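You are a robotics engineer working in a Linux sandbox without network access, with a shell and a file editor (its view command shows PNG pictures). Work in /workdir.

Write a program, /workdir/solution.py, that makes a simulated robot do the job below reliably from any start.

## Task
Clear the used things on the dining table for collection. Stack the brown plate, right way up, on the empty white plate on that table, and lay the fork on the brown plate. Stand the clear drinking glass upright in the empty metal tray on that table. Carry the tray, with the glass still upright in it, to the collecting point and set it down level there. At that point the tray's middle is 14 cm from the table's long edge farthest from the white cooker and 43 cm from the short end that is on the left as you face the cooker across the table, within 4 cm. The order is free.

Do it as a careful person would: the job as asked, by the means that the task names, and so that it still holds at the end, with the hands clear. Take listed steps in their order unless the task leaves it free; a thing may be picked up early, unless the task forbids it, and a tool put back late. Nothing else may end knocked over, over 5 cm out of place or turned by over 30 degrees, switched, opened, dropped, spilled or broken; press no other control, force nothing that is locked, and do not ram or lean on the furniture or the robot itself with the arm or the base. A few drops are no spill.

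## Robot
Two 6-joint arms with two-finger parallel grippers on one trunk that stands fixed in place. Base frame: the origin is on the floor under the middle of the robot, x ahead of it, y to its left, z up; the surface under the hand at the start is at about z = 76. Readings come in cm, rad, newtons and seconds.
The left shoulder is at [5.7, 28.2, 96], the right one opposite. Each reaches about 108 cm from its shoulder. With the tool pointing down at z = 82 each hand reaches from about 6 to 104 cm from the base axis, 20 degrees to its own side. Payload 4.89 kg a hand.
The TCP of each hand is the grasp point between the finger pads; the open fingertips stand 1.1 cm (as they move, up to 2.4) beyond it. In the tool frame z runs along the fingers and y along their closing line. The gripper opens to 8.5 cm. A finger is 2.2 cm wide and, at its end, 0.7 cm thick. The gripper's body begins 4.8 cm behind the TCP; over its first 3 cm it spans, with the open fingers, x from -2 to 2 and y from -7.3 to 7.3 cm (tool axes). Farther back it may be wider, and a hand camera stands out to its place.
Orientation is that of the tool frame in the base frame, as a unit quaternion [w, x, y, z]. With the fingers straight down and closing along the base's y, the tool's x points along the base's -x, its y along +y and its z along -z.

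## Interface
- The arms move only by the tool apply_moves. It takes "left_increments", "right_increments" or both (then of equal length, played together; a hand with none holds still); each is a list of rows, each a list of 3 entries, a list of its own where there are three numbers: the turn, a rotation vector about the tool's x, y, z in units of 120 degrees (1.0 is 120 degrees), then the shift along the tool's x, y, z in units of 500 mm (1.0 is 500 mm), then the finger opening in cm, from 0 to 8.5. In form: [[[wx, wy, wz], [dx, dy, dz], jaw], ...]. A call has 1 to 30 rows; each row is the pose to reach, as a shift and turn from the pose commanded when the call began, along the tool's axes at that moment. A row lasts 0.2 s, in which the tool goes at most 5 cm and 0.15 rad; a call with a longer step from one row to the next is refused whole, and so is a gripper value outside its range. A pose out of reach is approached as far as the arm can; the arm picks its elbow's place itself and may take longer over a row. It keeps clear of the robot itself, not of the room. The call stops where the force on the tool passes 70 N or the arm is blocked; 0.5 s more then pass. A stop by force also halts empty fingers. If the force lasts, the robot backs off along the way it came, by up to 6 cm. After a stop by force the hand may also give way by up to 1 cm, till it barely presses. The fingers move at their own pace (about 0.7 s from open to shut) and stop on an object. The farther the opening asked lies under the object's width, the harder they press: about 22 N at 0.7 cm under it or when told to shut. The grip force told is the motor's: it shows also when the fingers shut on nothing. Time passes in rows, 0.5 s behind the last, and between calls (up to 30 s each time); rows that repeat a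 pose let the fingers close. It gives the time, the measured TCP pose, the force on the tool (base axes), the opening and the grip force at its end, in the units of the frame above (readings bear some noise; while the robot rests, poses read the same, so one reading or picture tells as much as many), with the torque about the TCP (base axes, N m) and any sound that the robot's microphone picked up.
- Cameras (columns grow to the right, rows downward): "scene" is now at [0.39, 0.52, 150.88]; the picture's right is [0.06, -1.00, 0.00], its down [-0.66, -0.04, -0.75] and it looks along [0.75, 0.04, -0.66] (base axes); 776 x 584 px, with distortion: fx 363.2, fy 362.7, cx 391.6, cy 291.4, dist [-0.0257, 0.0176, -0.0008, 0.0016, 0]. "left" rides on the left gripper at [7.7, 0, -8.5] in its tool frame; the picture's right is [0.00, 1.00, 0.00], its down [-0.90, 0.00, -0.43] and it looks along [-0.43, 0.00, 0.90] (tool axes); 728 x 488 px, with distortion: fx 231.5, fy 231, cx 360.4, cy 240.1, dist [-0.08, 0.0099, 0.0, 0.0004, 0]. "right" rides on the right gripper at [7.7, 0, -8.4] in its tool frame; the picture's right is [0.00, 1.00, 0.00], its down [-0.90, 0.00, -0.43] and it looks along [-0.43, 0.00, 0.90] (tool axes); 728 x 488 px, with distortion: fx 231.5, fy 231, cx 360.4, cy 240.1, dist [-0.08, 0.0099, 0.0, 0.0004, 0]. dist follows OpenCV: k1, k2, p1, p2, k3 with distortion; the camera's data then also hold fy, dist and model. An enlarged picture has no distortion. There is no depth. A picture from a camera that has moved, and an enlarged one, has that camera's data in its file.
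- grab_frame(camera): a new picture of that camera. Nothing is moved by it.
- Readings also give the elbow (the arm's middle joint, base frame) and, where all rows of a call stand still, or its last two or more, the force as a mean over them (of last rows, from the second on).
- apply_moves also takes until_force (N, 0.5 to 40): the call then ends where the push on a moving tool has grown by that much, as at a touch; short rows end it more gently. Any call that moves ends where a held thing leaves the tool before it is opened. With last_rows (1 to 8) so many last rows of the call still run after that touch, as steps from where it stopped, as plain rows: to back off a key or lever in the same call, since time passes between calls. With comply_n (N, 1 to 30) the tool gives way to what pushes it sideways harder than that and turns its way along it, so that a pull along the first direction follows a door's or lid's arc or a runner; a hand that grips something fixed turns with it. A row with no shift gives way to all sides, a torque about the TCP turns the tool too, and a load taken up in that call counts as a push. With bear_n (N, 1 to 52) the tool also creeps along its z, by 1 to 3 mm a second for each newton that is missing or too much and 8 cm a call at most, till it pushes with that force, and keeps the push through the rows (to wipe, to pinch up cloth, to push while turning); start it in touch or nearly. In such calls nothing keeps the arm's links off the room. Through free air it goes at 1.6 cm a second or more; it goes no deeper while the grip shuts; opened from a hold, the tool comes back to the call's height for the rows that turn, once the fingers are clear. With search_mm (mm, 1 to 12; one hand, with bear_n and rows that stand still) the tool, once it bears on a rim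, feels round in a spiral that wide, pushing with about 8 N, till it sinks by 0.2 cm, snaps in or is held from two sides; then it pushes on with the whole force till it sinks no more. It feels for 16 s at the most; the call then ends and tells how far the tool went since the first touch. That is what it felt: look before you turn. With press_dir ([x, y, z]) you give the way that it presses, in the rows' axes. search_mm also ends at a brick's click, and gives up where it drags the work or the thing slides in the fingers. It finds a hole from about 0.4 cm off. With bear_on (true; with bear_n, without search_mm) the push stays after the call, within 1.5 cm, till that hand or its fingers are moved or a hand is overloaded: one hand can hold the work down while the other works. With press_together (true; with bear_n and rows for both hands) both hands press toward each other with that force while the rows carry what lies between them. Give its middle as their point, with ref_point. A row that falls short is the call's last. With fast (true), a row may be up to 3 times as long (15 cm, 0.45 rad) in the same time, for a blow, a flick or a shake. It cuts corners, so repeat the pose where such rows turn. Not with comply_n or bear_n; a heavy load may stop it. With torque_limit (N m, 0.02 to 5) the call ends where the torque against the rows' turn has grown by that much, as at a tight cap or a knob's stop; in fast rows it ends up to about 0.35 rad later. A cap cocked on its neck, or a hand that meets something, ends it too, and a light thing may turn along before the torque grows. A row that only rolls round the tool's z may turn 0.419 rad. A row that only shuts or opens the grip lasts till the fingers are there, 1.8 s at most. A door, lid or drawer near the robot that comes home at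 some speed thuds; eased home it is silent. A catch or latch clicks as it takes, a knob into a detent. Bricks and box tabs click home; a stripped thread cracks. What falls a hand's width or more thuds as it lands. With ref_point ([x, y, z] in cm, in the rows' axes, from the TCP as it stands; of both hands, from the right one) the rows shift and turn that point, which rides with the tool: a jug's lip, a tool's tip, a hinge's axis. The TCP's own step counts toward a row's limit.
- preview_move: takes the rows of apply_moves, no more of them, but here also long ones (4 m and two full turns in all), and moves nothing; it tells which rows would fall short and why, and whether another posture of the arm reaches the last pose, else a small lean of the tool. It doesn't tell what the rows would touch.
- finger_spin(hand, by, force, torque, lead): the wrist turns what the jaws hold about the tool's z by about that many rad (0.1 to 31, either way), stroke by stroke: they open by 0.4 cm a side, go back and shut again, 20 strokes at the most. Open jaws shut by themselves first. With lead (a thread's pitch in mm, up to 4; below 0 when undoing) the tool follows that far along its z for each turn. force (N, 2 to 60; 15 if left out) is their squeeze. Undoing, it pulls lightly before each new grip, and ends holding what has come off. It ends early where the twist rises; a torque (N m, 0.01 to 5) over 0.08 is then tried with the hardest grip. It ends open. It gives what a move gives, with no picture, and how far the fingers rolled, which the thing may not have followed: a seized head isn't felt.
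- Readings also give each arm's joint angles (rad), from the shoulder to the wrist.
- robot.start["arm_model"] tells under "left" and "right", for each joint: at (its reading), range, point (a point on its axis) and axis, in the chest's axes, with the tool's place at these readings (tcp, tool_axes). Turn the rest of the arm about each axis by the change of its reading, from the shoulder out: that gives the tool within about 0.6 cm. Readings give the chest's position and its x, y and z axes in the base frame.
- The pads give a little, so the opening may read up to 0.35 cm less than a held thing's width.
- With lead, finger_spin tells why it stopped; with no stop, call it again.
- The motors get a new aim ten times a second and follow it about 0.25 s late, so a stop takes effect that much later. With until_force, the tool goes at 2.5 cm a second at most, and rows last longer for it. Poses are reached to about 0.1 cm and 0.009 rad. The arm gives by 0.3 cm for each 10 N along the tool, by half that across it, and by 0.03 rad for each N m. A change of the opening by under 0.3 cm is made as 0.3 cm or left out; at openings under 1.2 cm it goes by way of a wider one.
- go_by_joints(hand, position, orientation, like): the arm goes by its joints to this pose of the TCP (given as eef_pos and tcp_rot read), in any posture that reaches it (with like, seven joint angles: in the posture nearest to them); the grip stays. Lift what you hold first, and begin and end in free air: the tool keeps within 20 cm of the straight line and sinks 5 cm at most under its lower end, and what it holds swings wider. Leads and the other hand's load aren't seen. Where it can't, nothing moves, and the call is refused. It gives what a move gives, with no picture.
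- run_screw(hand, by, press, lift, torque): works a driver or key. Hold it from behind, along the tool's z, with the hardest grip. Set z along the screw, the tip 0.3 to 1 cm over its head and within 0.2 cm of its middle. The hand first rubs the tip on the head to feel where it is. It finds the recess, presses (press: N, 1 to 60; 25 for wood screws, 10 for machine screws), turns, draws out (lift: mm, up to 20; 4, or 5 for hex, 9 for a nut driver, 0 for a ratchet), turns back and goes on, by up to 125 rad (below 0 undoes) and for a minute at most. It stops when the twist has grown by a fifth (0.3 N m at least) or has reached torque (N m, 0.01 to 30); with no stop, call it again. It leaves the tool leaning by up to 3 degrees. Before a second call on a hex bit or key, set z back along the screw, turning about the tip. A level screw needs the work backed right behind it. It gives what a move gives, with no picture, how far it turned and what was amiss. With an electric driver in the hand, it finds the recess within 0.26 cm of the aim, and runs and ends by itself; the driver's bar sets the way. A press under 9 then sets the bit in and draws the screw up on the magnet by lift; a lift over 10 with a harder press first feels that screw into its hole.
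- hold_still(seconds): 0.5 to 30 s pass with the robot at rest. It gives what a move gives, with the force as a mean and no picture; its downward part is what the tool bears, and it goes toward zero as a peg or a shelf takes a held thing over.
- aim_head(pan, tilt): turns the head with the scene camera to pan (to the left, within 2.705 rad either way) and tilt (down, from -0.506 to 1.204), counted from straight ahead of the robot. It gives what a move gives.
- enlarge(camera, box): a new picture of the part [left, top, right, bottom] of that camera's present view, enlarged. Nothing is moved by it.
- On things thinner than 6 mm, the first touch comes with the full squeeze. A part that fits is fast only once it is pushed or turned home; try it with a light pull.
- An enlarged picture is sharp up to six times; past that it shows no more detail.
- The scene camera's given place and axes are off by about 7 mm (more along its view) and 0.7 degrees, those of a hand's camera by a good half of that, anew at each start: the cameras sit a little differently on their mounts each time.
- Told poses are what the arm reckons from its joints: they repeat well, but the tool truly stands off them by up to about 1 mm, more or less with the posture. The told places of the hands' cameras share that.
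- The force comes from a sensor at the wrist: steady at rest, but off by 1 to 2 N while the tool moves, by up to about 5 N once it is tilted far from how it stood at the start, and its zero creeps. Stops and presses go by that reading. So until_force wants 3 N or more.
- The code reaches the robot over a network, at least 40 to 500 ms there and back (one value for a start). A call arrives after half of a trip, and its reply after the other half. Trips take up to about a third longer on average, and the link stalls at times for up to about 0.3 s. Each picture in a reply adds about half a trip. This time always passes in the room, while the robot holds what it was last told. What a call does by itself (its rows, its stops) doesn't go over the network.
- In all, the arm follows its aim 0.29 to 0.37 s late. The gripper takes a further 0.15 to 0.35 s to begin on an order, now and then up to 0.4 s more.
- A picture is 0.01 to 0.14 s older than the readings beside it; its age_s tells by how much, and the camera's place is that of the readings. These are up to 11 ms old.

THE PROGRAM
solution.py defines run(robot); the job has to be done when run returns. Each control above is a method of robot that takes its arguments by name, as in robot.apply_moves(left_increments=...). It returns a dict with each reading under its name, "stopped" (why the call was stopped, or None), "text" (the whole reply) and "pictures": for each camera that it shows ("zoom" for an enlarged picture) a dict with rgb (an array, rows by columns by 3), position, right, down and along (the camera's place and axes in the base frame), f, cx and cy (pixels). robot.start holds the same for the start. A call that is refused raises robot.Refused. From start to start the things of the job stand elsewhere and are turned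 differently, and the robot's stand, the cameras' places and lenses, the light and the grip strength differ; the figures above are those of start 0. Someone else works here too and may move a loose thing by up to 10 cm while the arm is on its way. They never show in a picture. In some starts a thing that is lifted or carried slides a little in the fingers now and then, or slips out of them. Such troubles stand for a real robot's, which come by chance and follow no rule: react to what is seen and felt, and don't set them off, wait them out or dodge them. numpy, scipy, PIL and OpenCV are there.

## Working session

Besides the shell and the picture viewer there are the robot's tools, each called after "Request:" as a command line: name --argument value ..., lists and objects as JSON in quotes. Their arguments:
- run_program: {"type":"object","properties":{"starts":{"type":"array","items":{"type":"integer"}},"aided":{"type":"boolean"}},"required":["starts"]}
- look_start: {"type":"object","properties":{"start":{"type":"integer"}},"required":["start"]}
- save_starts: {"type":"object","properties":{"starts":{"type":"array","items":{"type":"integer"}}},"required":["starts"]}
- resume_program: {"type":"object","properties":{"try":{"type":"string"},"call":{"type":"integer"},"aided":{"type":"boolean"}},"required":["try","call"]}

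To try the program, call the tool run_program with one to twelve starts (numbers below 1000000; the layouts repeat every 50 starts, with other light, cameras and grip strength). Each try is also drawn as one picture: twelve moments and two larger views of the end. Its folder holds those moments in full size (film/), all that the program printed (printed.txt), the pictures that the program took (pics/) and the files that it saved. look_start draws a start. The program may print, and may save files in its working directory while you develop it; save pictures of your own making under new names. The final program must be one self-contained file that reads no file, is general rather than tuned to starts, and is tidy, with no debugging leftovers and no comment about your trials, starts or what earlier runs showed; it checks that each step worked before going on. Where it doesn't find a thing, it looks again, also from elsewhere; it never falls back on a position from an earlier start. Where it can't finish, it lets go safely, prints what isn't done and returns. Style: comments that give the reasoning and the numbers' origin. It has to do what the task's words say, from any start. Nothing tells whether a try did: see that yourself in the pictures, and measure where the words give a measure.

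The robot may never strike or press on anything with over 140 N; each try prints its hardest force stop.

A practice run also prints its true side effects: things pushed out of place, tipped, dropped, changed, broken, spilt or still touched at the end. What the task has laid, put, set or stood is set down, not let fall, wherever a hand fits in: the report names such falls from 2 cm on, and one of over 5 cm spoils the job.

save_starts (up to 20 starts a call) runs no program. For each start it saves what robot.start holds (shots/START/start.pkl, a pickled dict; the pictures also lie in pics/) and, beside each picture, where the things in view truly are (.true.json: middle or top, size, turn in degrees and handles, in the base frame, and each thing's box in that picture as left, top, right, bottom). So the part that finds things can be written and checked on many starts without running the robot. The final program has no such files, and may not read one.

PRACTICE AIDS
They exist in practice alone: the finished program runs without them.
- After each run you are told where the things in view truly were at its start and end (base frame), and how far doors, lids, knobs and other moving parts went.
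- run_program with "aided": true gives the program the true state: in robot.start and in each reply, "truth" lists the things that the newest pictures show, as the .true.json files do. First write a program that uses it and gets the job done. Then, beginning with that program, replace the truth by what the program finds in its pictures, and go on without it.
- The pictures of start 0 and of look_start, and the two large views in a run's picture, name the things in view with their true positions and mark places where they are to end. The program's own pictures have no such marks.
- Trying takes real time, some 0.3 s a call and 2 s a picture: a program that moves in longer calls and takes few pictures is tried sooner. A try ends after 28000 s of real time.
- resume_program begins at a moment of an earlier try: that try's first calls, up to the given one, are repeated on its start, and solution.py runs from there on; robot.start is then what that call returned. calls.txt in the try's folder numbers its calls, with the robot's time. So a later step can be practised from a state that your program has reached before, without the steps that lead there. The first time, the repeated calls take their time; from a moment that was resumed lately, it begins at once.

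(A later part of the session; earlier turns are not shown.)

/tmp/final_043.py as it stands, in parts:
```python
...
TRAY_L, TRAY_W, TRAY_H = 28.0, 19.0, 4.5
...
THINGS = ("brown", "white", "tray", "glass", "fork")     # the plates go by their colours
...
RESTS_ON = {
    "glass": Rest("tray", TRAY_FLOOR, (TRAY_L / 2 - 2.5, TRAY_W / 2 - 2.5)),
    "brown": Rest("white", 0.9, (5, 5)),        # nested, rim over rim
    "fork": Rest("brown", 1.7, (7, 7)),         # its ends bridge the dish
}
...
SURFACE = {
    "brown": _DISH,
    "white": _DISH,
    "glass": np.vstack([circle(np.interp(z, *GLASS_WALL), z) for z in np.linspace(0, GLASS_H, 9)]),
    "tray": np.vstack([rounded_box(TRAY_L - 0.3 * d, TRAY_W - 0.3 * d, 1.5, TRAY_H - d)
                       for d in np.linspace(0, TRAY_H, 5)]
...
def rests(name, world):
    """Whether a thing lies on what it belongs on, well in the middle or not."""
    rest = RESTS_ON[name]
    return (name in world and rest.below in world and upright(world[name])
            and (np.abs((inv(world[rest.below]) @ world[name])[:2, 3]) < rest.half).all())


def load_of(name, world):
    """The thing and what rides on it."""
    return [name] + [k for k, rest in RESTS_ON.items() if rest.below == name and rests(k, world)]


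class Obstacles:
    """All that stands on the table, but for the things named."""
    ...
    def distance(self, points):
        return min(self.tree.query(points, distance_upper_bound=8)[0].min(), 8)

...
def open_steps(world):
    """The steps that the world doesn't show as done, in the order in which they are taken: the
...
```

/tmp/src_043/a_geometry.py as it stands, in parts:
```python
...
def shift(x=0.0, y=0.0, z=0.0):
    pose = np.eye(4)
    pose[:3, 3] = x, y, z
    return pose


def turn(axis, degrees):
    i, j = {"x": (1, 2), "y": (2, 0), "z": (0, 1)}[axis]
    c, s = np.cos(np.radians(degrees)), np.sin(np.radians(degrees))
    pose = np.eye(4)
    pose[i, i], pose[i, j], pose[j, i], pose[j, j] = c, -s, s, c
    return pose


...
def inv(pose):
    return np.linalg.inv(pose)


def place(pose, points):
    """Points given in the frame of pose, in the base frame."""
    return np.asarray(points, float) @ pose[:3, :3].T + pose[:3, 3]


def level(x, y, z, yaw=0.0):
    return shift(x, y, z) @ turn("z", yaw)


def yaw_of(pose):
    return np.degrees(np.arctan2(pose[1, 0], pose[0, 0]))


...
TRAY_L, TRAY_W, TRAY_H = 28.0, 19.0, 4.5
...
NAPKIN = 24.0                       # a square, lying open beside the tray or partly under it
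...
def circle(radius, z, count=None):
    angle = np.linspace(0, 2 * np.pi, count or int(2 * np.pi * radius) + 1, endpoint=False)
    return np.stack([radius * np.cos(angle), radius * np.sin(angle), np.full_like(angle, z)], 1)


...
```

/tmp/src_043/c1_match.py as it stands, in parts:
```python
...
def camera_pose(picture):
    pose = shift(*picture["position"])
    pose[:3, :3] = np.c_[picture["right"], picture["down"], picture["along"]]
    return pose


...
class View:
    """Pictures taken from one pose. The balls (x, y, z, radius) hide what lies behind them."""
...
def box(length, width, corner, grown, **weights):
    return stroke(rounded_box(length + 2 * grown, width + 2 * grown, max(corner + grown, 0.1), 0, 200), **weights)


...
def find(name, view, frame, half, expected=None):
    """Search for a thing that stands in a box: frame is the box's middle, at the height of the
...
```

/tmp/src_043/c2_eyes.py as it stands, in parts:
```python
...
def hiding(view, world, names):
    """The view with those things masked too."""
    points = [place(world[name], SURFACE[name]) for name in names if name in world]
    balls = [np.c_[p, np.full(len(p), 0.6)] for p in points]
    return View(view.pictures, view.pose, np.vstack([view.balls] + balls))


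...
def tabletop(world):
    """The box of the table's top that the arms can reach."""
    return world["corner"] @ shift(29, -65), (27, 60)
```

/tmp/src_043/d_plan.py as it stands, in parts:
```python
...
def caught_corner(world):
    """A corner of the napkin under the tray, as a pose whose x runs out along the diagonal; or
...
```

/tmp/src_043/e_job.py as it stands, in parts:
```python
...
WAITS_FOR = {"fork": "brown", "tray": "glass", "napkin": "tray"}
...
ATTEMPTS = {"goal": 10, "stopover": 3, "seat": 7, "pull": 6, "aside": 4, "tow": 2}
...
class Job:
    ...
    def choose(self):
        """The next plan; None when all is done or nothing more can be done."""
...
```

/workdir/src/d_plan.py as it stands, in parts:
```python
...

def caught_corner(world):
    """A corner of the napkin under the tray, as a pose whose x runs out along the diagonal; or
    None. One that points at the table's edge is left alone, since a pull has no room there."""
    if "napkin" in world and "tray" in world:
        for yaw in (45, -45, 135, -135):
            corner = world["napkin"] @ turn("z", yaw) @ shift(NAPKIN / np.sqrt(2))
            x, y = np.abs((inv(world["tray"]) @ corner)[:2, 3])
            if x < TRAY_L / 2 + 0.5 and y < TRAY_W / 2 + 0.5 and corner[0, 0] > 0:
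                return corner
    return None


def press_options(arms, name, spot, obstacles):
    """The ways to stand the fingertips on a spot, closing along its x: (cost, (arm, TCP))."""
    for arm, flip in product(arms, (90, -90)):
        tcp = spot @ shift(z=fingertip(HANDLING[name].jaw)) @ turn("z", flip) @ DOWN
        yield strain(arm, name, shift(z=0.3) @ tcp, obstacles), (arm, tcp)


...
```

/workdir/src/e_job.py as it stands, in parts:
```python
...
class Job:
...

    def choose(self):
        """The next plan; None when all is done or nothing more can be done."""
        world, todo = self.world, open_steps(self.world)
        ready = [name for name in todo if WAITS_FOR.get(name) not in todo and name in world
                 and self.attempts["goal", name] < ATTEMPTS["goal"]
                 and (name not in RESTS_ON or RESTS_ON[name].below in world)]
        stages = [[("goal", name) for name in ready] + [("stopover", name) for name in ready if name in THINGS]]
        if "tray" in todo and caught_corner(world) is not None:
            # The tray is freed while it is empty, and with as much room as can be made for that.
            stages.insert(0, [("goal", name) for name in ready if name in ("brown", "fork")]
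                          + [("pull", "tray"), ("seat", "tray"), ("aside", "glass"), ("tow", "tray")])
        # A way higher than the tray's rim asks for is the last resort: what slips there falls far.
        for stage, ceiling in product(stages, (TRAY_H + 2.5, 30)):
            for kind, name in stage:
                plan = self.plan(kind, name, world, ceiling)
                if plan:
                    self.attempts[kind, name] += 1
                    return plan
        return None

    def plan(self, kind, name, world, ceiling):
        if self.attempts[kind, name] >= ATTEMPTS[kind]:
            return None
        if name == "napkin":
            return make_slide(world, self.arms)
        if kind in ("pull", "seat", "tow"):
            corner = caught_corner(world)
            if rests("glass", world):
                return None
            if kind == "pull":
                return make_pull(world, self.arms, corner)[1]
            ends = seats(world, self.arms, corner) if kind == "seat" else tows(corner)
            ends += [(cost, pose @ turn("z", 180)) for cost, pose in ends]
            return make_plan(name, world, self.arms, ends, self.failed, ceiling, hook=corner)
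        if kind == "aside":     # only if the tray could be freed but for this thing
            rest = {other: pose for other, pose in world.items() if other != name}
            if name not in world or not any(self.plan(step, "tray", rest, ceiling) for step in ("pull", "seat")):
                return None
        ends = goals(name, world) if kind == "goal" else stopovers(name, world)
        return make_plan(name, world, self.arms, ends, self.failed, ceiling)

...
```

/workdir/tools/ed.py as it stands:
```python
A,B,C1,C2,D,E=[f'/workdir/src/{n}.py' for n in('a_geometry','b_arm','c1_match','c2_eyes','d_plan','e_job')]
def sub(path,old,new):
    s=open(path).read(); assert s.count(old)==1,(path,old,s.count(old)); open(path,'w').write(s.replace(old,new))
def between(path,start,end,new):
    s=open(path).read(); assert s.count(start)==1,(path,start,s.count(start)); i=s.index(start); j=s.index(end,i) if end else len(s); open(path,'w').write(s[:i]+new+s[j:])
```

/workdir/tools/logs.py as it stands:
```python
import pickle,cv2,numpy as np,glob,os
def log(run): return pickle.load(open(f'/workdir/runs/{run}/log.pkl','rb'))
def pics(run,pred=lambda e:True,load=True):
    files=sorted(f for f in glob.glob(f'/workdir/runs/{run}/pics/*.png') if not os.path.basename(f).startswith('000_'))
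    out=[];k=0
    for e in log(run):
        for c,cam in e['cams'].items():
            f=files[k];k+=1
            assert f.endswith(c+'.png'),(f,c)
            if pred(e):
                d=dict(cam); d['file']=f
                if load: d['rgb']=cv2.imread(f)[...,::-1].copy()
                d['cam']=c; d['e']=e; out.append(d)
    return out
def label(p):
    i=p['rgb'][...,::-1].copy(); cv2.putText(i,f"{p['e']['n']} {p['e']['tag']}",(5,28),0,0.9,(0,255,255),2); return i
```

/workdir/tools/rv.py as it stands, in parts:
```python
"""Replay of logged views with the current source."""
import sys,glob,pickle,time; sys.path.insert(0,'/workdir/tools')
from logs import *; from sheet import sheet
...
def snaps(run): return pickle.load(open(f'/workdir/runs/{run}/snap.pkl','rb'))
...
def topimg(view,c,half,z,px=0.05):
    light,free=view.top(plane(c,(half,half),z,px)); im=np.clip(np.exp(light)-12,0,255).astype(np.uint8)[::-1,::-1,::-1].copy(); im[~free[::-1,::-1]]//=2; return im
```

```bash
cd /workdir; cat > tools/pv.py <<'E'
"""Perception replay from the pics of a final (unlogged) run; no calibration, no arm masks."""
import sys,glob,json; sys.path.insert(0,'/workdir/tools')
from rv import *
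def load(f):
    p=json.load(open(f[:-4]+'.json')); p['rgb']=cv2.imread(f)[...,::-1].copy(); return p
def plain_surveys(run):
    d=f'/workdir/runs/{run}/pics/'; out=[]
    for f in sorted(glob.glob(d+'*_scene.png'))[2:]:
        n=int(f.split('/')[-1][:3]); zs=[f'{d}{n+k:03d}_zoom.png' for k in(1,2,3)]
        if all(glob.glob(z) for z in zs):
            ps=[load(z) for z in zs]; out.append((n,View(ps,camera_pose(ps[0]))))
    return out
E
cat > /tmp/t1.py <<'E'
import sys; sys.path.insert(0,'/workdir/tools')
from pv import *
world={'corner':level(48,65,76)}
tiles=[]
for n,view in plain_surveys('050_start777777'):
    for name in('tray','napkin'):
        covers={'napkin':['tray']}
        s,pose=find(name,hiding(view,world,covers.get(name,())),*tabletop(world),world.get(name)); world[name]=pose
        print(n,name,f'{s:.2f}',np.round(pose[:2,3],1),round(yaw_of(pose)),end='   ')
    cs=[world['napkin']@turn('z',y)@shift(NAPKIN/np.sqrt(2)) for y in(45,-45,135,-135)]
    print([(np.round((inv(world['tray'])@c)[:2,3],1).tolist(),round(yaw_of(c))) for c in cs[:1]+cs[2:3]], caught_corner(world) is not None)
    c=world['napkin'][:2,3]+[0,10]; im=topimg(view,c,30,76.1,0.1)
    for name,sh in(('napkin',box(24,24,0,0,edge=1)[:,:2]),('tray',box(28,19,1.8,0,edge=1)[:,:2])):
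        P=place(world[name],np.c_[sh,np.zeros(len(sh))])
        for x,y,_ in P: cv2.circle(im,(int(300-(y-c[1])*10),int(300-(x-c[0])*10)),1,(0,0,255) if name=='napkin' else (255,0,0),-1)
    cv2.putText(im,str(n),(5,20),0,0.7,(0,255,255),2); tiles.append(im)
cv2.imwrite('/tmp/o.png',np.vstack([np.hstack(tiles[1:4]),np.hstack(tiles[4:7])]))
E
python3 /tmp/t1.py
```

```text
31 tray 0.82 [ 75.8 -20.1] -16   31 napkin 0.68 [ 70.4 -42.8] 6   [([7.8, -7.7], 51), ([-14.4, -16.6], 141)] True
58 tray 0.98 [ 75.8 -20.1] -16   58 napkin 0.82 [ 70.4 -42.8] 6   [([7.8, -7.7], 51), ([-14.4, -16.6], 141)] True
80 tray 0.57 [ 70.2 -18.1] 25   80 napkin 0.63 [ 71.2 -38.6] 22   [([4.9, -7.6], 67), ([-19.1, -6.5], 157)] True
105 tray 0.79 [ 69.2 -18.2] 25   105 napkin 0.76 [ 71.2 -38.6] 22   [([5.8, -8.1], 67), ([-18.2, -6.8], 157)] True
126 tray 0.72 [68.  28.6] 91   126 napkin 0.65 [72.8 -0.8] 33   [([-13.0, -8.1], 78), ([-25.9, 12.2], 168)] True
149 tray 0.87 [67.9 29. ] 90   149 napkin 0.80 [72.9 -0.5] 33   [([-12.9, -8.3], 78), ([-25.9, 11.9], 168)] True
161 tray 0.72 [68.6  9.7] 76   161 napkin 0.69 [ 71.1 -20.8] 34   [([-12.1, -8.7], 79), ([-29.9, 7.3], 169)] True
183 tray 0.92 [68.6  9.6] 76   183 napkin 0.83 [ 71.1 -20.8] 34   [([-12.0, -8.8], 79), ([-29.9, 7.2], 169)] True
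203 tray 0.66 [61.6  5.3] 56   203 napkin 0.70 [ 69.  -21.1] 52   [([-4.9, -9.8], 97), ([-28.9, -8.2], -173)] False
219 tray 0.78 [61.6  5.3] 56   219 napkin 0.82 [ 69.  -21.1] 52   [([-5.0, -9.7], 97), ([-28.9, -8.1], -173)] False
247 tray 0.78 [61.6  5.3] 56   247 napkin 0.83 [ 69.  -21.1] 52   [([-4.9, -9.8], 97), ([-28.8, -8.3], -173)] False
```

View /tmp/o.png

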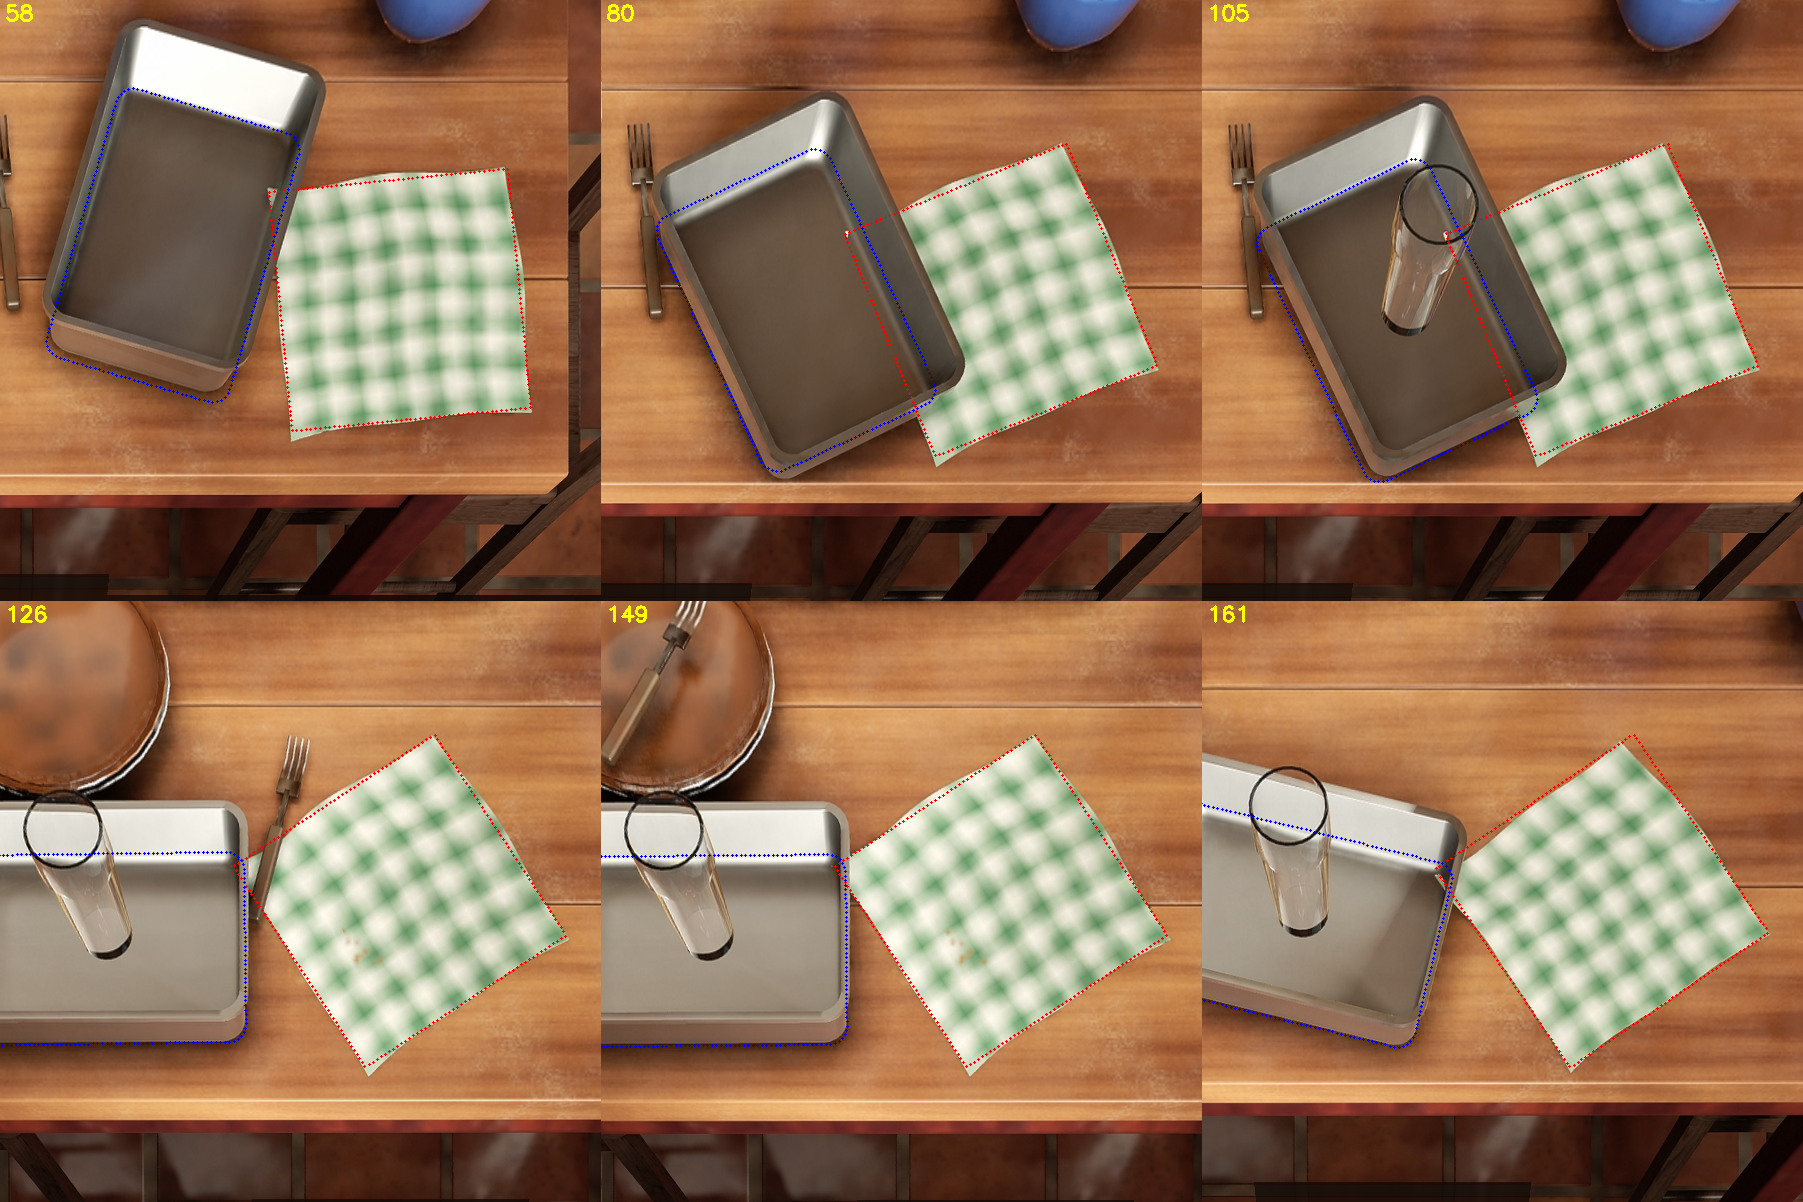

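```bash
cd /workdir; cat shots/27/pics/000_scene.true.json | python3 -c "
import json,sys
for t in json.load(sys.stdin)['things'] if 0 else []: pass
" ; ls shots/27 shots/27/pics; python3 - <<'E'
import json
T=json.load(open('/workdir/shots/27/pics/000_scene.true.json'))
for t in (T if isinstance(T,list) else T['things']): print({k:v for k,v in t.items() if k in('name','centre','yaw','foot_top_z')})
E
ls runs | grep -E "start([0-9]*[27]7)$"
```

```text
shots/27:
pics
start.pkl

shots/27/pics:
000_left.json
000_left.png
000_left.true.json
000_right.json
000_right.png
000_right.true.json
000_scene.json
000_scene.png
000_scene.true.json
{'name': 'plate', 'centre': [65.0, 21.0, 77.4], 'yaw': -90.0, 'foot_top_z': [76.0, 78.7]}
{'name': 'plate', 'centre': [91.0, 31.0, 77.4], 'yaw': -90.0, 'foot_top_z': [76.0, 78.7]}
{'name': 'fork', 'centre': [78.2, -4.3, 76.4], 'yaw': 5.0, 'foot_top_z': [76.0, 76.9]}
{'name': 'glass', 'centre': [81.0, 3.4, 80.7], 'yaw': -159.0, 'foot_top_z': [76.0, 85.5]}
{'name': 'baking tin', 'centre': [75.8, -20.7, 78.3], 'yaw': 163.0, 'foot_top_z': [76.0, 80.6]}
{'name': 'dinner place', 'yaw': -90.0}
{'name': 'green napkin', 'centre': [70.2, -43.1, 76.1]}
028_start127
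034_start227
045_start427
050_start777777
```

```bash
cd /workdir; cat runs/034_start227/notes.txt | cut -c1-220 | grep -v "close\|take\|carry\|set_down\|held\|sunk"; cat > /tmp/t2.py <<'E'
import sys; sys.path.insert(0,'/workdir/tools')
from rv import *
s=snaps('034_start227')[0]; w0=s['world']
r=type('R',(),{})(); r.start=pickle.load(open("/workdir/shots/27/start.pkl",'rb'))
print({k:np.round(v[:2,3],1) for k,v in w0.items() if k!='others'})
def show(w,label):
    j=Job(r); j.world=dict(w); f=j.plan
    def g(kind,name,world,ceiling):
        t=time.time(); p=f(kind,name,world,ceiling); print('  ',kind,name,ceiling,p and (p.arm.side,np.round(p.goal[:2,3],1),round(yaw_of(p.goal))),f'{time.time()-t:.0f}s'); return p
    j.plan=g; print(label); j.choose()
w=dict(w0); w['brown']=w['white']@shift(z=0.9)
w['tray']=level(75.8,-20.7,76,-17); w['napkin']=level(70.2,-43.3,76,6)
show(w,'58')
w['tray']=level(70.0,-18.7,76,25); w['napkin']=level(71.0,-39.1,76,22)
show(w,'80')
E
python3 /tmp/t2.py
```

```text
[21] calibrate 17s br0.99 br0.54 br0.67 br0.64 br0.23 wh1.45 wh1.16 wh1.10 wh1.28 tr0.96 tr0.22 tr0.90 tr0.90 tr0.96 gl1.12 gl1.10 gl0.98 gl0.98 gl1.08 gl0.84 gl0.75 fo0.98 fo0.80 fo0.80 fo0.75 fo0.79 fo0.80 fo0.77
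[23] corner (53.2,69.8,76.0 y-0) co1.32
[28] SURVEY 12s brown(64.9,20.8,76.0)e0.3 white(90.9,30.6,76.0)e0.4 tray(75.7,-20.8,76.0 y-17)e0.1 glass(80.9,3.2,76.0)e0.2 fork(78.1,-4.5,76.0 y5)e0.2 napkin(70.0,-43.1,76.0 y5)e0.2 | br0.98 wh1.44 tr0.95 gl1.12 gl0.24 
[28]  plan pull tray none 0s
[28]  plan seat tray none 2s
[28] PLAN goal brown left lean 58 to (90.9,30.6) turn 15 2s
[50] SURVEY 12s brown(90.5,30.6,76.9)e0.4 white(90.9,30.6,76.0)e0.4 tray(75.7,-20.8,76.0 y-17)e0.1 glass(80.9,3.2,76.0)e0.2 fork(78.1,-4.5,76.0 y5)e0.2 napkin(70.0,-43.1,76.0 y5)e0.2 | br1.01 br0.98 wh0.27 tr1.14 gl1.35 
[50]  plan pull tray none 0s
[50]  plan seat tray none 2s
[50]  plan goal fork none 14s
[50] PLAN stopover glass left lean 15 to (66.8,17.7) turn 0 6s
[53]   approach FAILED
[59] SURVEY 11s brown(90.5,30.6,76.9)e0.4 white(90.9,30.6,76.0)e0.4 tray(75.7,-20.8,76.0 y-17)e0.1 glass(87.5,9.5,76.0)e0.2 fork(78.1,-4.5,76.0 y5)e0.2 napkin(70.0,-43.1,76.0 y5)e0.2 | br1.02 br0.99 wh0.28 tr1.14 gl1.17 
[59]  plan pull tray none 0s
[59]  plan seat tray none 2s
[59] PLAN goal fork left lean 0 to (90.5,30.6) turn -5 2s
[79] SURVEY 11s brown(90.6,30.6,76.9)e0.4 white(90.9,30.6,76.0)e0.4 tray(75.7,-20.8,76.0 y-17)e0.2 glass(87.5,9.5,76.0)e0.2 fork(90.8,30.5,78.6 y-1)e0.3 napkin(70.0,-43.1,76.0 y5)e0.2 | br0.97 br0.94 wh0.27 tr1.14 gl1.16
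[79] PLAN pull tray left lean 17 to (78.3,-12.0) turn -0 0s
[95]   pulled gap 0.27 F [-0.5, 0.5, 0.0] to go 1.1
[103] SURVEY 12s brown(90.7,30.7,76.9)e0.4 white(90.9,30.6,76.0)e0.4 tray(78.9,-11.1,76.0 y-17)e0.2 glass(87.5,9.5,76.0)e0.2 fork(90.8,30.5,78.6 y-1)e0.3 napkin(73.8,-38.7,76.0 y5)e0.4 | br0.97 br0.95 wh0.32 tr1.23 gl1.1
[103] PLAN goal glass left lean 15 to (78.9,-11.1) turn 0 1s
[125] SURVEY 12s brown(90.7,30.7,76.9)e0.4 white(90.9,30.6,76.0)e0.4 tray(78.9,-11.1,76.0 y-17)e0.2 glass(78.9,-11.1,76.4)e0.2 fork(90.8,30.5,78.6 y-1)e0.3 napkin(73.8,-38.7,76.0 y5)e0.4 | br0.97 br0.96 wh0.34 tr1.25 gl1
[125] PLAN goal tray left lean 8 to (66.9,26.7) turn 107 1s
[140] SURVEY 11s brown(90.7,30.7,76.9)e0.4 white(90.9,30.6,76.0)e0.4 tray(77.1,-9.3,76.0 y-10)e0.1 glass(76.5,-10.3,76.4)e0.2 fork(90.8,30.5,78.6 y-1)e0.3 napkin(73.8,-38.7,76.0 y5)e0.4 | br0.97 br0.96 wh0.33 tr0.98 gl1.
[140] PLAN goal tray left lean 8 to (66.9,26.7) turn 100 1s
[155] SURVEY 12s brown(90.7,30.7,76.9)e0.4 white(90.9,30.6,76.0)e0.4 tray(68.5,1.1,76.0 y22)e0.1 glass(68.9,-0.4,76.4)e0.1 fork(90.8,30.5,78.6 y-1)e0.3 napkin(73.8,-38.7,76.0 y5)e0.4 | br0.97 br0.96 wh0.34 tr1.02 gl1.07 
[155] PLAN goal tray left lean 8 to (66.9,26.7) turn 68 0s
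[170] SURVEY 12s brown(90.7,30.7,76.9)e0.4 white(90.9,30.6,76.0)e0.4 tray(68.0,6.4,76.0 y51)e0.1 glass(70.7,5.2,76.4)e0.0 fork(90.8,30.5,78.6 y-1)e0.3 napkin(73.8,-38.7,76.0 y5)e0.4 | br0.97 br0.95 wh0.33 tr0.85 gl1.10 g
[170] PLAN goal tray left lean 8 to (66.9,26.7) turn 39 0s
[188] SURVEY 11s brown(90.7,30.6,76.9)e0.4 white(90.9,30.6,76.0)e0.4 tray(67.0,26.6,76.0 y90)e0.2 glass(69.8,27.3,76.4)e0.2 fork(90.8,30.5,78.6 y-1)e0.3 napkin(73.8,-38.7,76.0 y5)e0.4 | br0.93 br0.91 wh0.36 tr1.11 gl1.14
[188] PLAN goal napkin right lean 0 to (70.0,-43.1) turn 0 0s
[193]   slid
[199] SURVEY 11s brown(90.7,30.6,76.9)e0.4 white(90.9,30.6,76.0)e0.4 tray(67.0,26.6,76.0 y90)e0.2 glass(69.8,27.3,76.4)e0.2 fork(90.8,30.5,78.6 y-1)e0.3 napkin(69.9,-42.9,76.0 y6)e0.2 | br0.93 br0.91 wh0.37 tr1.12 gl1.14
{'corner': array([53.2, 69.8]), 'brown': array([64.9, 20.8]), 'white': array([90.9, 30.6]), 'tray': array([ 75.7, -20.8]), 'glass': array([80.9,  3.2]), 'fork': array([78.1, -4.5]), 'napkin': array([ 70. , -43.1])}
58
   goal fork 7.0 None 11s
   pull tray 7.0 None 0s
   seat tray 7.0 None 2s
   pull tray 7.0 None 0s
   seat tray 7.0 None 2s
   aside glass 7.0 None 2s
   tow tray 7.0 None 0s
   goal fork 30 ('left', array([90.9, 30.6]), 0) 2s
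80
   goal fork 7.0 None 0s
   pull tray 7.0 None 0s
   seat tray 7.0 None 2s
   pull tray 7.0 None 0s
   seat tray 7.0 None 2s
   aside glass 7.0 None 2s
   tow tray 7.0 None 0s
   goal fork 30 None 0s
   pull tray 30 None 0s
   seat tray 30 None 2s
   pull tray 30 None 0s
   seat tray 30 None 2s
   aside glass 30 None 2s
   tow tray 30 None 0s
   goal glass 7.0 ('right', array([ 70. , -18.7]), 0) 2s
```

```bash
cd /workdir; nproc; cat > solution.py <<'E'
def run(robot):
    print(robot.start['text'][:1500])
    robot.grab_frame(camera='scene'); robot.grab_frame(camera='right'); robot.grab_frame(camera='left')
    robot.enlarge(camera='scene',box=[300,190,520,360])
E
```

```text
2
```

Request:
resume_program --try "050_start777777" --call 182 --aided true

```text
start 777777: the program ran to its end; ended at 449 s after 4 calls; force stops 0; side effects: napkin was pushed out of place; water glass is still touched; picture: runs/051_start777777/film.png
truly, at the start (base frame, cm): plate middle [65.0, 21.0, 77.4], turned -90.0 degrees; plate middle [91.0, 31.0, 77.4], turned -90.0 degrees; fork middle [78.2, -4.3, 76.4], turned 5.0 degrees; glass middle [81.0, 3.4, 80.7], turned -159.0 degrees; baking tin middle [75.8, -20.7, 78.3], turned 163.0 degrees; dinner place top [70.0, 35.0, 76.0], turned -90.0 degrees; mug middle [90.8, 47.5, 80.6], turned -60.0 degrees; green napkin middle [70.2, -43.1, 76.1], its own corners [[56.3, -32.5, 76.1], [59.2, -56.2, 76.1], [83.2, -53.5, 76.1], [80.3, -29.8, 76.6]], 100% lying open
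truly, at the end (base frame, cm): plate middle [90.6, 31.1, 78.3], turned -80.0 degrees; plate middle [91.1, 31.1, 77.4], turned -91.0 degrees; fork middle [90.4, 31.1, 79.3], turned -29.0 degrees; glass middle [82.3, -6.0, 80.8], turned -132.0 degrees; baking tin middle [61.0, 3.9, 78.3], turned -124.0 degrees; dinner place top [70.0, 35.0, 76.0], turned -90.0 degrees; green napkin middle [68.4, -21.8, 76.1], its own corners [[51.9, -24.0, 76.1], [70.7, -38.6, 76.1], [84.3, -18.7, 76.1], [64.0, -6.2, 76.5]], 100% lying open; wicker basket middle [113.0, 5.0, 82.5], turned -90.0 degrees; bread roll middle [112.9, 4.8, 79.1]; milk jug middle [111.1, -25.1, 83.5], turned -120.0 degrees; bread roll middle [112.8, 14.5, 79.0]; bowl middle [99.0, -45.0, 79.1], turned -90.0 degrees
clock: 449.0
left_eef_pos: [82.36, -6.04, 83.62]
left_tcp_rot: [0.124, 0.259, 0.957, -0.032]
left_force: [0.6, 0.6, 1.0]
left_mean force: [0.66, 0.87, 0.97]
left_moment: [-0.13, 0.26, -0.04]
left_finger_gap: 6.64
left_grasp_force: 27.5
left_joint angles: [0.405, 1.031, 0.0, 0.887, 2.173, 1.543, -0.12]
left_elbow: [39.19, 27.01, 117.8]
right_eef_pos: [58.03, -46.03, 112.02]
right_tcp_rot: [0.001, 0.0, 1.0, -0.001]
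right_force: [-0.5, -0.2, -0.1]
right_mean force: [-0.46, -0.03, -0.24]
right_moment: [0.0, -0.06, -0.01]
right_finger_gap: 8.51
right_grasp_force: 0.1
right_joint angles: [-0.337, 0.03, 0.0, 1.599, 1.632, 1.573, -0.337]
right_elbow: [7.39, -41.79, 138.49]
left joints allow a turn about the tool's z of: [2.793, -3.142]
chest position: [-0.01, 0.0, 96.0]
chest axes: [[1.0, 0.0, 0.0], [0.0, 1.0, 0.0], [0.0, 0.0, 1.0]]
head pan, tilt: [0.0, 0.798]
```

Request:
resume_program --try "050_start777777" --call 184 --aided true

```text
start 777777: the program ran to its end; ended at 453 s after 4 calls; force stops 0; side effects: napkin was pushed out of place; water glass is still touched; picture: runs/052_start777777/film.png
truly, at the start (base frame, cm): plate middle [65.0, 21.0, 77.4], turned -90.0 degrees; plate middle [91.0, 31.0, 77.4], turned -90.0 degrees; fork middle [78.2, -4.3, 76.4], turned 5.0 degrees; glass middle [81.0, 3.4, 80.7], turned -159.0 degrees; baking tin middle [75.8, -20.7, 78.3], turned 163.0 degrees; dinner place top [70.0, 35.0, 76.0], turned -90.0 degrees; mug middle [90.8, 47.5, 80.6], turned -60.0 degrees; green napkin middle [70.2, -43.1, 76.1], its own corners [[56.3, -32.5, 76.1], [59.2, -56.2, 76.1], [83.2, -53.5, 76.1], [80.3, -29.8, 76.6]], 100% lying open
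truly, at the end (base frame, cm): plate middle [90.6, 31.1, 78.3], turned -80.0 degrees; plate middle [91.1, 31.1, 77.4], turned -91.0 degrees; fork middle [90.4, 31.1, 79.3], turned -29.0 degrees; glass middle [72.7, -1.6, 86.8], turned -132.0 degrees; baking tin middle [61.0, 3.9, 78.3], turned -124.0 degrees; dinner place top [70.0, 35.0, 76.0], turned -90.0 degrees; green napkin middle [68.4, -21.8, 76.1], its own corners [[51.9, -24.0, 76.1], [70.7, -38.6, 76.1], [84.3, -18.7, 76.1], [64.0, -6.2, 76.5]], 100% lying open; bread roll middle [112.9, -4.3, 79.1]; wicker basket middle [113.0, 5.0, 82.5], turned -90.0 degrees; bread roll middle [112.8, 14.5, 79.0]
clock: 453.0
left_eef_pos: [72.76, -1.58, 89.65]
left_tcp_rot: [0.123, 0.255, 0.959, -0.033]
left_force: [1.6, 0.6, -1.5]
left_moment: [-0.13, 0.23, -0.05]
left_finger_gap: 6.64
left_grasp_force: 27.6
left_joint angles: [0.4, 0.71, 0.0, 1.326, 2.29, 1.541, -0.115]
left_elbow: [31.2, 30.59, 128.2]
right_eef_pos: [58.04, -46.02, 112.02]
right_tcp_rot: [0.001, 0.0, 1.0, -0.001]
right_force: [-0.5, 0.0, -0.1]
right_moment: [-0.02, -0.06, -0.02]
right_finger_gap: 8.51
right_grasp_force: 0.0
right_joint angles: [-0.337, 0.03, 0.0, 1.599, 1.632, 1.573, -0.337]
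right_elbow: [7.39, -41.8, 138.5]
left joints allow a turn about the tool's z of: [2.793, -3.142]
chest position: [-0.01, 0.0, 96.0]
chest axes: [[1.0, 0.0, 0.0], [0.0, 1.0, 0.0], [0.0, 0.0, 1.0]]
head pan, tilt: [0.0, 0.798]
```

Request:
resume_program --try "050_start777777" --call 209 --aided true

```text
start 777777: the program ran to its end; ended at 527 s after 4 calls; force stops 0; side effects: napkin was pushed out of place; picture: runs/053_start777777/film.png
truly, at the start (base frame, cm): plate middle [65.0, 21.0, 77.4], turned -90.0 degrees; plate middle [91.0, 31.0, 77.4], turned -90.0 degrees; fork middle [78.2, -4.3, 76.4], turned 5.0 degrees; glass middle [81.0, 3.4, 80.7], turned -159.0 degrees; baking tin middle [75.8, -20.7, 78.3], turned 163.0 degrees; dinner place top [70.0, 35.0, 76.0], turned -90.0 degrees; mug middle [90.8, 47.5, 80.6], turned -60.0 degrees; green napkin middle [70.2, -43.1, 76.1], its own corners [[56.3, -32.5, 76.1], [59.2, -56.2, 76.1], [83.2, -53.5, 76.1], [80.3, -29.8, 76.6]], 100% lying open
truly, at the end (base frame, cm): plate middle [90.6, 31.1, 78.3], turned -80.0 degrees; plate middle [91.1, 31.1, 77.4], turned -91.0 degrees; fork middle [90.4, 31.1, 79.3], turned -29.0 degrees; glass middle [72.7, -1.5, 80.7], turned -135.0 degrees; baking tin middle [61.0, 3.9, 78.3], turned -124.0 degrees; dinner place top [70.0, 35.0, 76.0], turned -90.0 degrees; green napkin middle [68.4, -21.8, 76.1], its own corners [[51.9, -24.0, 76.1], [70.7, -38.6, 76.1], [84.3, -18.7, 76.1], [64.0, -6.2, 76.5]], 100% lying open; bread roll middle [112.9, -4.3, 79.1]; milk jug middle [111.1, -25.1, 83.5], turned -120.0 degrees; bread roll middle [112.9, 4.8, 79.1]; wicker basket middle [113.0, 5.0, 82.5], turned -90.0 degrees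; bowl middle [99.0, -45.0, 79.1], turned -90.0 degrees
clock: 526.7
left_eef_pos: [58.17, 45.98, 112.08]
left_tcp_rot: [0.002, 0.002, 1.0, 0.003]
left_force: [1.0, 0.1, 0.4]
left_moment: [-0.01, 0.14, -0.01]
left_finger_gap: 8.51
left_grasp_force: 0.1
left_joint angles: [-0.333, 0.031, 0.0, 1.595, 1.632, 1.576, -0.337]
left_elbow: [7.5, 41.79, 138.5]
right_eef_pos: [73.73, -8.96, 79.3]
right_tcp_rot: [-0.289, 0.155, 0.927, 0.185]
right_force: [-1.5, -0.7, -0.4]
right_moment: [0.11, -0.18, -0.12]
right_finger_gap: 8.51
right_grasp_force: 0.0
right_joint angles: [0.113, 1.031, 0.0, 0.937, 1.461, 1.066, 0.312]
right_elbow: [42.11, -37.21, 117.81]
right joints allow a turn about the tool's z of: [2.618, -3.316]
chest position: [-0.01, 0.0, 96.0]
chest axes: [[1.0, 0.0, 0.0], [0.0, 1.0, 0.0], [0.0, 0.0, 1.0]]
head pan, tilt: [0.0, 0.798]
```

Request:
resume_program --try "050_start777777" --call 185 --aided false

```text
start 777777: the program ran to its end; ended at 456 s after 4 calls; force stops 0; side effects: napkin was pushed out of place; picture: runs/054_start777777/film.png
truly, at the start (base frame, cm): plate middle [65.0, 21.0, 77.4], turned -90.0 degrees; plate middle [91.0, 31.0, 77.4], turned -90.0 degrees; fork middle [78.2, -4.3, 76.4], turned 5.0 degrees; glass middle [81.0, 3.4, 80.7], turned -159.0 degrees; baking tin middle [75.8, -20.7, 78.3], turned 163.0 degrees; dinner place top [70.0, 35.0, 76.0], turned -90.0 degrees; mug middle [90.8, 47.5, 80.6], turned -60.0 degrees; green napkin middle [70.2, -43.1, 76.1], its own corners [[56.3, -32.5, 76.1], [59.2, -56.2, 76.1], [83.2, -53.5, 76.1], [80.3, -29.8, 76.6]], 100% lying open
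truly, at the end (base frame, cm): plate middle [90.6, 31.1, 78.3], turned -80.0 degrees; plate middle [91.1, 31.1, 77.4], turned -91.0 degrees; fork middle [90.4, 31.1, 79.3], turned -29.0 degrees; glass middle [72.7, -1.5, 80.7], turned -135.0 degrees; baking tin middle [61.0, 3.9, 78.3], turned -124.0 degrees; dinner place top [70.0, 35.0, 76.0], turned -90.0 degrees; green napkin middle [68.4, -21.8, 76.1], its own corners [[51.9, -24.0, 76.1], [70.7, -38.6, 76.1], [84.3, -18.7, 76.1], [64.0, -6.2, 76.5]], 100% lying open; bread roll middle [112.9, -4.3, 79.1]; wicker basket middle [113.0, 5.0, 82.5], turned -90.0 degrees; bread roll middle [112.8, 14.5, 79.0]
clock: 455.2
left_eef_pos: [72.74, -1.59, 89.66]
left_tcp_rot: [0.123, 0.255, 0.959, -0.033]
left_force: [1.6, 0.3, -0.3]
left_mean force: [1.64, 0.31, -0.43]
left_moment: [-0.09, 0.23, -0.04]
left_finger_gap: 8.51
left_grasp_force: 0.0
left_joint angles: [0.4, 0.71, 0.0, 1.326, 2.29, 1.541, -0.115]
left_elbow: [31.19, 30.61, 128.2]
right_eef_pos: [58.04, -46.03, 112.02]
right_tcp_rot: [0.001, 0.0, 1.0, -0.001]
right_force: [-0.3, 0.1, 0.1]
right_mean force: [-0.48, -0.03, -0.23]
right_moment: [-0.04, -0.04, -0.01]
right_finger_gap: 8.51
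right_grasp_force: 0.1
right_joint angles: [-0.337, 0.03, 0.0, 1.599, 1.632, 1.573, -0.337]
right_elbow: [7.39, -41.79, 138.49]
left joints allow a turn about the tool's z of: [2.793, -3.142]
chest position: [-0.01, 0.0, 96.0]
chest axes: [[1.0, 0.0, 0.0], [0.0, 1.0, 0.0], [0.0, 0.0, 1.0]]
head pan, tilt: [0.0, 0.798]
```

```bash
cd /workdir; cp /tmp/final_043.py solution.py; cat > tools/plansim.py <<'E'
"""Planner-only episodes on logged first surveys, with noise and a disturbance. usage: SRC seed0 seed1 [hooked|all] [layouts]"""
import sys,glob,pickle,time,os
os.environ['OMP_NUM_THREADS']=os.environ['OPENBLAS_NUM_THREADS']='1'
SRC=sys.argv[1]
exec(''.join(open(f'{SRC}/{n}.py').read() for n in('a_geometry','b_arm','c1_match','c2_eyes','d_plan','e_job')))
from multiprocessing import Pool
def layouts():
    if os.path.exists('/tmp/layouts.pkl'): return pickle.load(open('/tmp/layouts.pkl','rb'))
    out={}
    for f in sorted(glob.glob('/workdir/runs/0[34]*/snap.pkl')):
        n=int(f.split('start')[1].split('/')[0])%50; s=pickle.load(open(f,'rb'))[0]
        if s['n']<30 and all(k in s['world'] for k in(*THINGS,'napkin')): out[n]={k:v for k,v in s['world'].items() if k!="napkin's place"}
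    pickle.dump(out,open('/tmp/layouts.pkl','wb')); return out
L=layouts()
def jig(rng,pose,cm,deg): return shift(*rng.normal(0,cm,2))@pose@turn('z',rng.normal(0,deg))
def hook_of(w):
    c=w['napkin']@turn('z',45)@shift(NAPKIN/np.sqrt(2)); x,y=np.abs((inv(w['tray'])@c)[:2,3])
    return c if x<TRAY_L/2-0.3 and y<TRAY_W/2-0.3 else None
def drag(w,corner,to,yaw):
    w['napkin']=level(*to[:2],76,yaw)@inv(corner)@w['napkin']
def episode(a):
    n,seed=a; rng=np.random.default_rng(1000*seed+n); t0=time.time()
    r=type('R',(),{})(); r.start=pickle.load(open(f"/workdir/shots/{n}/start.pkl",'rb'))
    j=Job(r); w=j.world={k:(jig(rng,v,0.2,0.7) if k in(*THINGS,'napkin') else v) for k,v in L[n].items()}
    last=[None]; f=j.plan
    def g(kind,name,world,ceiling):
        p=f(kind,name,world,ceiling)
        if p and world is w: last[0]=(kind,name,ceiling)
        return p
    j.plan=g; when=rng.integers(0,5) if seed%3 else -1; log=[]; flags=set()
    for step in range(30):
        p=j.choose()
        if p is None: break
        kind,name,ceiling=last[0]; hook=hook_of(w)
        if name=='tray': w.setdefault("napkin's place",w['napkin'])
        if step==when and name in THINGS and not(name=='tray' and hook is not None):
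            load=load_of(name,w); obs=Obstacles(w,without=load)
            for _ in range(40):
                d=turn('z',rng.uniform(0,360))[:3,0]*rng.uniform(4,10); q=shift(*d)@w[name]; loc=place(inv(w['corner'])@q,SURFACE[name])
                if obs.distance(place(q,SURFACE[name]))>1 and loc[:,0].min()>1 and not(name in RESTS_ON and rests(name,w)):
                    for k in load: w[k]=shift(*d)@w[k]
                    log.append(f'!{name}'); break
            continue
        log.append(('' if kind=='goal' else kind+'-')+name+('^' if ceiling>10 else ''))
        if ceiling>10: flags.add('HIGH')
        if kind=='tow': flags.add('TOW')
        if name=='napkin':
            if hook is not None: flags.add('SLIDEHOOKED'); break
            w['napkin']=p.goal; continue
        before=w[name]; change=jig(rng,p.goal,0.2,0.7)@inv(before)
        for k in load_of(name,w): w[k]=change@w[k]
        if name=='tray' and hook is not None:
            c=hook[:3,3]; y=yaw_of(hook)
            if kind=='pull':
                way=(w['tray']-before)[:3,3]; drag(w,hook,c+way/np.linalg.norm(way)*rng.uniform(0,4),y+rng.normal(0,3))
            else:
                if kind not in('seat','tow','aside'): flags.add('CARRYHOOKED')
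                c=c+np.r_[rng.normal(0,1.0,2),0]*(kind=='seat'); loc=place(inv(w['tray']),c); loc[:2]=np.clip(loc[:2],[-12.6,-8.1],[12.6,8.1]); to=place(w['tray'],loc); d=to-hook[:3,3]
                dy=(np.degrees(np.arctan2(d[1],d[0]))-y+180)%360-180
                drag(w,hook,to,y+np.clip(dy,-60,60)*min(np.linalg.norm(d)/28,0.7)+rng.normal(0,5))
    left=open_steps(w)
    if left: flags.add('LEFT:'+','.join(left))
    return f"{n:2d}/{seed} {' '.join(sorted(flags)):12s} | {' '.join(log)} | {time.time()-t0:.0f}s"
if __name__=='__main__':
    which=sys.argv[4] if len(sys.argv)>4 else 'hooked'
    ns=[n for n in sorted(L) if which=='all' or (hook_of(L[n]) is not None)==(which=='hooked')] if which in('all','hooked','free') else [int(x) for x in which.split(',')]
    print(len(L),ns,flush=True)
    with Pool(2) as P:
        for o in P.imap(episode,[(n,s) for s in range(int(sys.argv[2]),int(sys.argv[3])) for n in ns]): print(o,flush=True)
E
timeout 570 python3 tools/plansim.py /tmp/src_043 1 2
```

```text
49 [1, 2, 4, 5, 8, 11, 13, 17, 21, 23, 25, 26, 27, 28, 30, 33, 34, 35, 39, 40, 42, 43, 45, 49]
 1/1              | brown !fork fork aside-glass seat-tray seat-tray pull-tray glass tray napkin | 20s
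 2/1              | brown fork aside-glass seat-tray pull-tray glass tray | 16s
 4/1              | brown fork seat-tray pull-tray glass tray napkin | 6s
 5/1              | brown fork aside-glass seat-tray pull-tray glass tray napkin | 19s
 8/1              | brown fork !glass aside-glass seat-tray pull-tray glass tray | 26s
11/1              | brown !fork fork seat-tray pull-tray glass tray napkin | 8s
13/1              | brown fork seat-tray pull-tray !glass glass tray | 8s
17/1              | !brown brown fork seat-tray pull-tray glass tray napkin | 8s
21/1              | brown fork !glass seat-tray aside-glass pull-tray glass tray napkin | 25s
23/1              | brown fork seat-tray pull-tray glass tray napkin | 5s
25/1              | !brown brown fork seat-tray pull-tray glass tray napkin | 8s
26/1              | brown !fork fork seat-tray pull-tray glass tray | 7s
27/1 HIGH         | brown fork^ aside-glass pull-tray !glass glass tray | 22s
28/1              | brown !fork fork aside-glass seat-tray pull-tray glass tray napkin | 15s
30/1              | !brown brown fork seat-tray pull-tray glass tray napkin | 8s
33/1 TOW          | brown !fork fork seat-tray aside-glass seat-tray tow-tray seat-tray pull-tray glass tray napkin | 19s
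34/1              | brown fork aside-glass seat-tray pull-tray glass tray napkin | 17s
35/1              | !brown brown fork seat-tray pull-tray glass tray napkin | 8s
39/1              | brown fork seat-tray pull-tray glass tray napkin | 7s
40/1              | brown fork seat-tray pull-tray !glass glass tray napkin | 7s
42/1 HIGH         | brown fork^ seat-tray pull-tray glass tray napkin | 16s
43/1              | brown fork aside-glass seat-tray seat-tray pull-tray glass tray napkin | 15s
45/1              | brown fork aside-glass seat-tray pull-tray glass tray napkin | 14s
49/1              | brown fork !glass aside-glass seat-tray pull-tray glass tray | 27s
```

```bash
cd /workdir; (python3 tools/plansim.py /tmp/src_043 2 8 > /tmp/base_hooked.txt 2>&1 &) ; python3 - <<'E'
import sys; sys.path.insert(0,'/workdir/tools')
from ed import *
between(D,'def caught_corner(world):','def press_options','''def caught_corner(world):
    """A corner of the napkin under the tray, as a pose whose x runs out along the diagonal; or
    None. The two that first pointed at the table's edge are left alone: a pull has no room there."""
    if "napkin" in world and "tray" in world:
        for yaw in (45, -45):
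            corner = world["napkin"] @ turn("z", yaw) @ shift(NAPKIN / np.sqrt(2))
            x, y = np.abs((inv(world["tray"]) @ corner)[:2, 3])
            if x < TRAY_L / 2 + 0.5 and y < TRAY_W / 2 + 0.5:
                return corner
    return None


''')
between(E,'    def choose(self):','    def plan(self','''    def ready(self):
        """The open steps that wait for no other, and whose things have been found."""
        world, todo = self.world, open_steps(self.world)
        return [name for name in todo if WAITS_FOR.get(name) not in todo and name in world
                and self.attempts["goal", name] < ATTEMPTS["goal"]
                and (name not in RESTS_ON or RESTS_ON[name].below in world)]

    def freeing(self):
        """The tray is freed while it is empty, and with as much room as can be made for that."""
        return ([("goal", name) for name in self.ready() if name in ("brown", "fork")]
                + [("pull", "tray"), ("seat", "tray")])

    def choose(self):
        """The next plan; None when all is done or nothing more can be done."""
        world, ready = self.world, self.ready()
        stages = [[("goal", name) for name in ready] + [("stopover", name) for name in ready if name in THINGS]]
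        if ready and caught_corner(world) is not None:
            # A tow comes late, for it takes the tray towards the other things and may hem them in.
            stages[:0] = [self.freeing() + [("aside", "glass")], [("tow", "tray")]]
        # A way higher than the tray's rim asks for is the last resort: what slips there falls far.
        for stage, ceiling in product(stages, (TRAY_H + 2.5, 30)):
            for kind, name in stage:
                plan = self.plan(kind, name, world, ceiling)
                if plan:
                    self.attempts[kind, name] += 1
                    return plan
        return None

''')
sub(E,'''        if kind == "aside":     # only if the tray could be freed but for this thing
''','''        if kind == "aside":     # only if the freeing could go on but for this thing
''')
sub(E,'''any(self.plan(step, "tray", rest, ceiling) for step in ("pull", "seat"))''','''any(self.plan(*step, rest, ceiling) for step in self.freeing())''')
E
sleep 560; cat /tmp/base_hooked.txt | grep -v "^[ 0-9/]*  *|"; wc -l /tmp/base_hooked.txt
```

```text
49 [1, 2, 4, 5, 8, 11, 13, 17, 21, 23, 25, 26, 27, 28, 30, 33, 34, 35, 39, 40, 42, 43, 45, 49]
 1/2 TOW          | brown fork !glass aside-glass seat-tray seat-tray tow-tray seat-tray pull-tray glass tray napkin | 33s
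27/2 HIGH         | brown !fork fork^ aside-glass pull-tray glass tray | 32s
42/2 HIGH         | !brown brown fork^ seat-tray pull-tray glass tray napkin | 18s
27/3 HIGH         | brown fork^ seat-tray pull-tray glass tray | 15s
42/3 HIGH         | brown fork^ seat-tray pull-tray glass tray napkin | 17s
27/4 HIGH         | brown fork^ pull-tray !glass glass tray napkin | 16s
42/4 CARRYHOOKED LEFT:napkin SLIDEHOOKED | brown !fork glass tray fork napkin | 32s
13/5 TOW          | !brown brown fork seat-tray seat-tray tow-tray seat-tray pull-tray glass tray napkin | 24s
81 /tmp/base_hooked.txt
```

```bash
cd /workdir; while pgrep -f plansim.py >/dev/null; do sleep 5; done; grep -v "^[ 0-9/]*  *|" /tmp/base_hooked.txt | tail -n +10; wc -l /tmp/base_hooked.txt
```

```text
Still running in the background as job /tmp/bash_jobs.1000/1453aeb7a5b7 (pid 12991).
```

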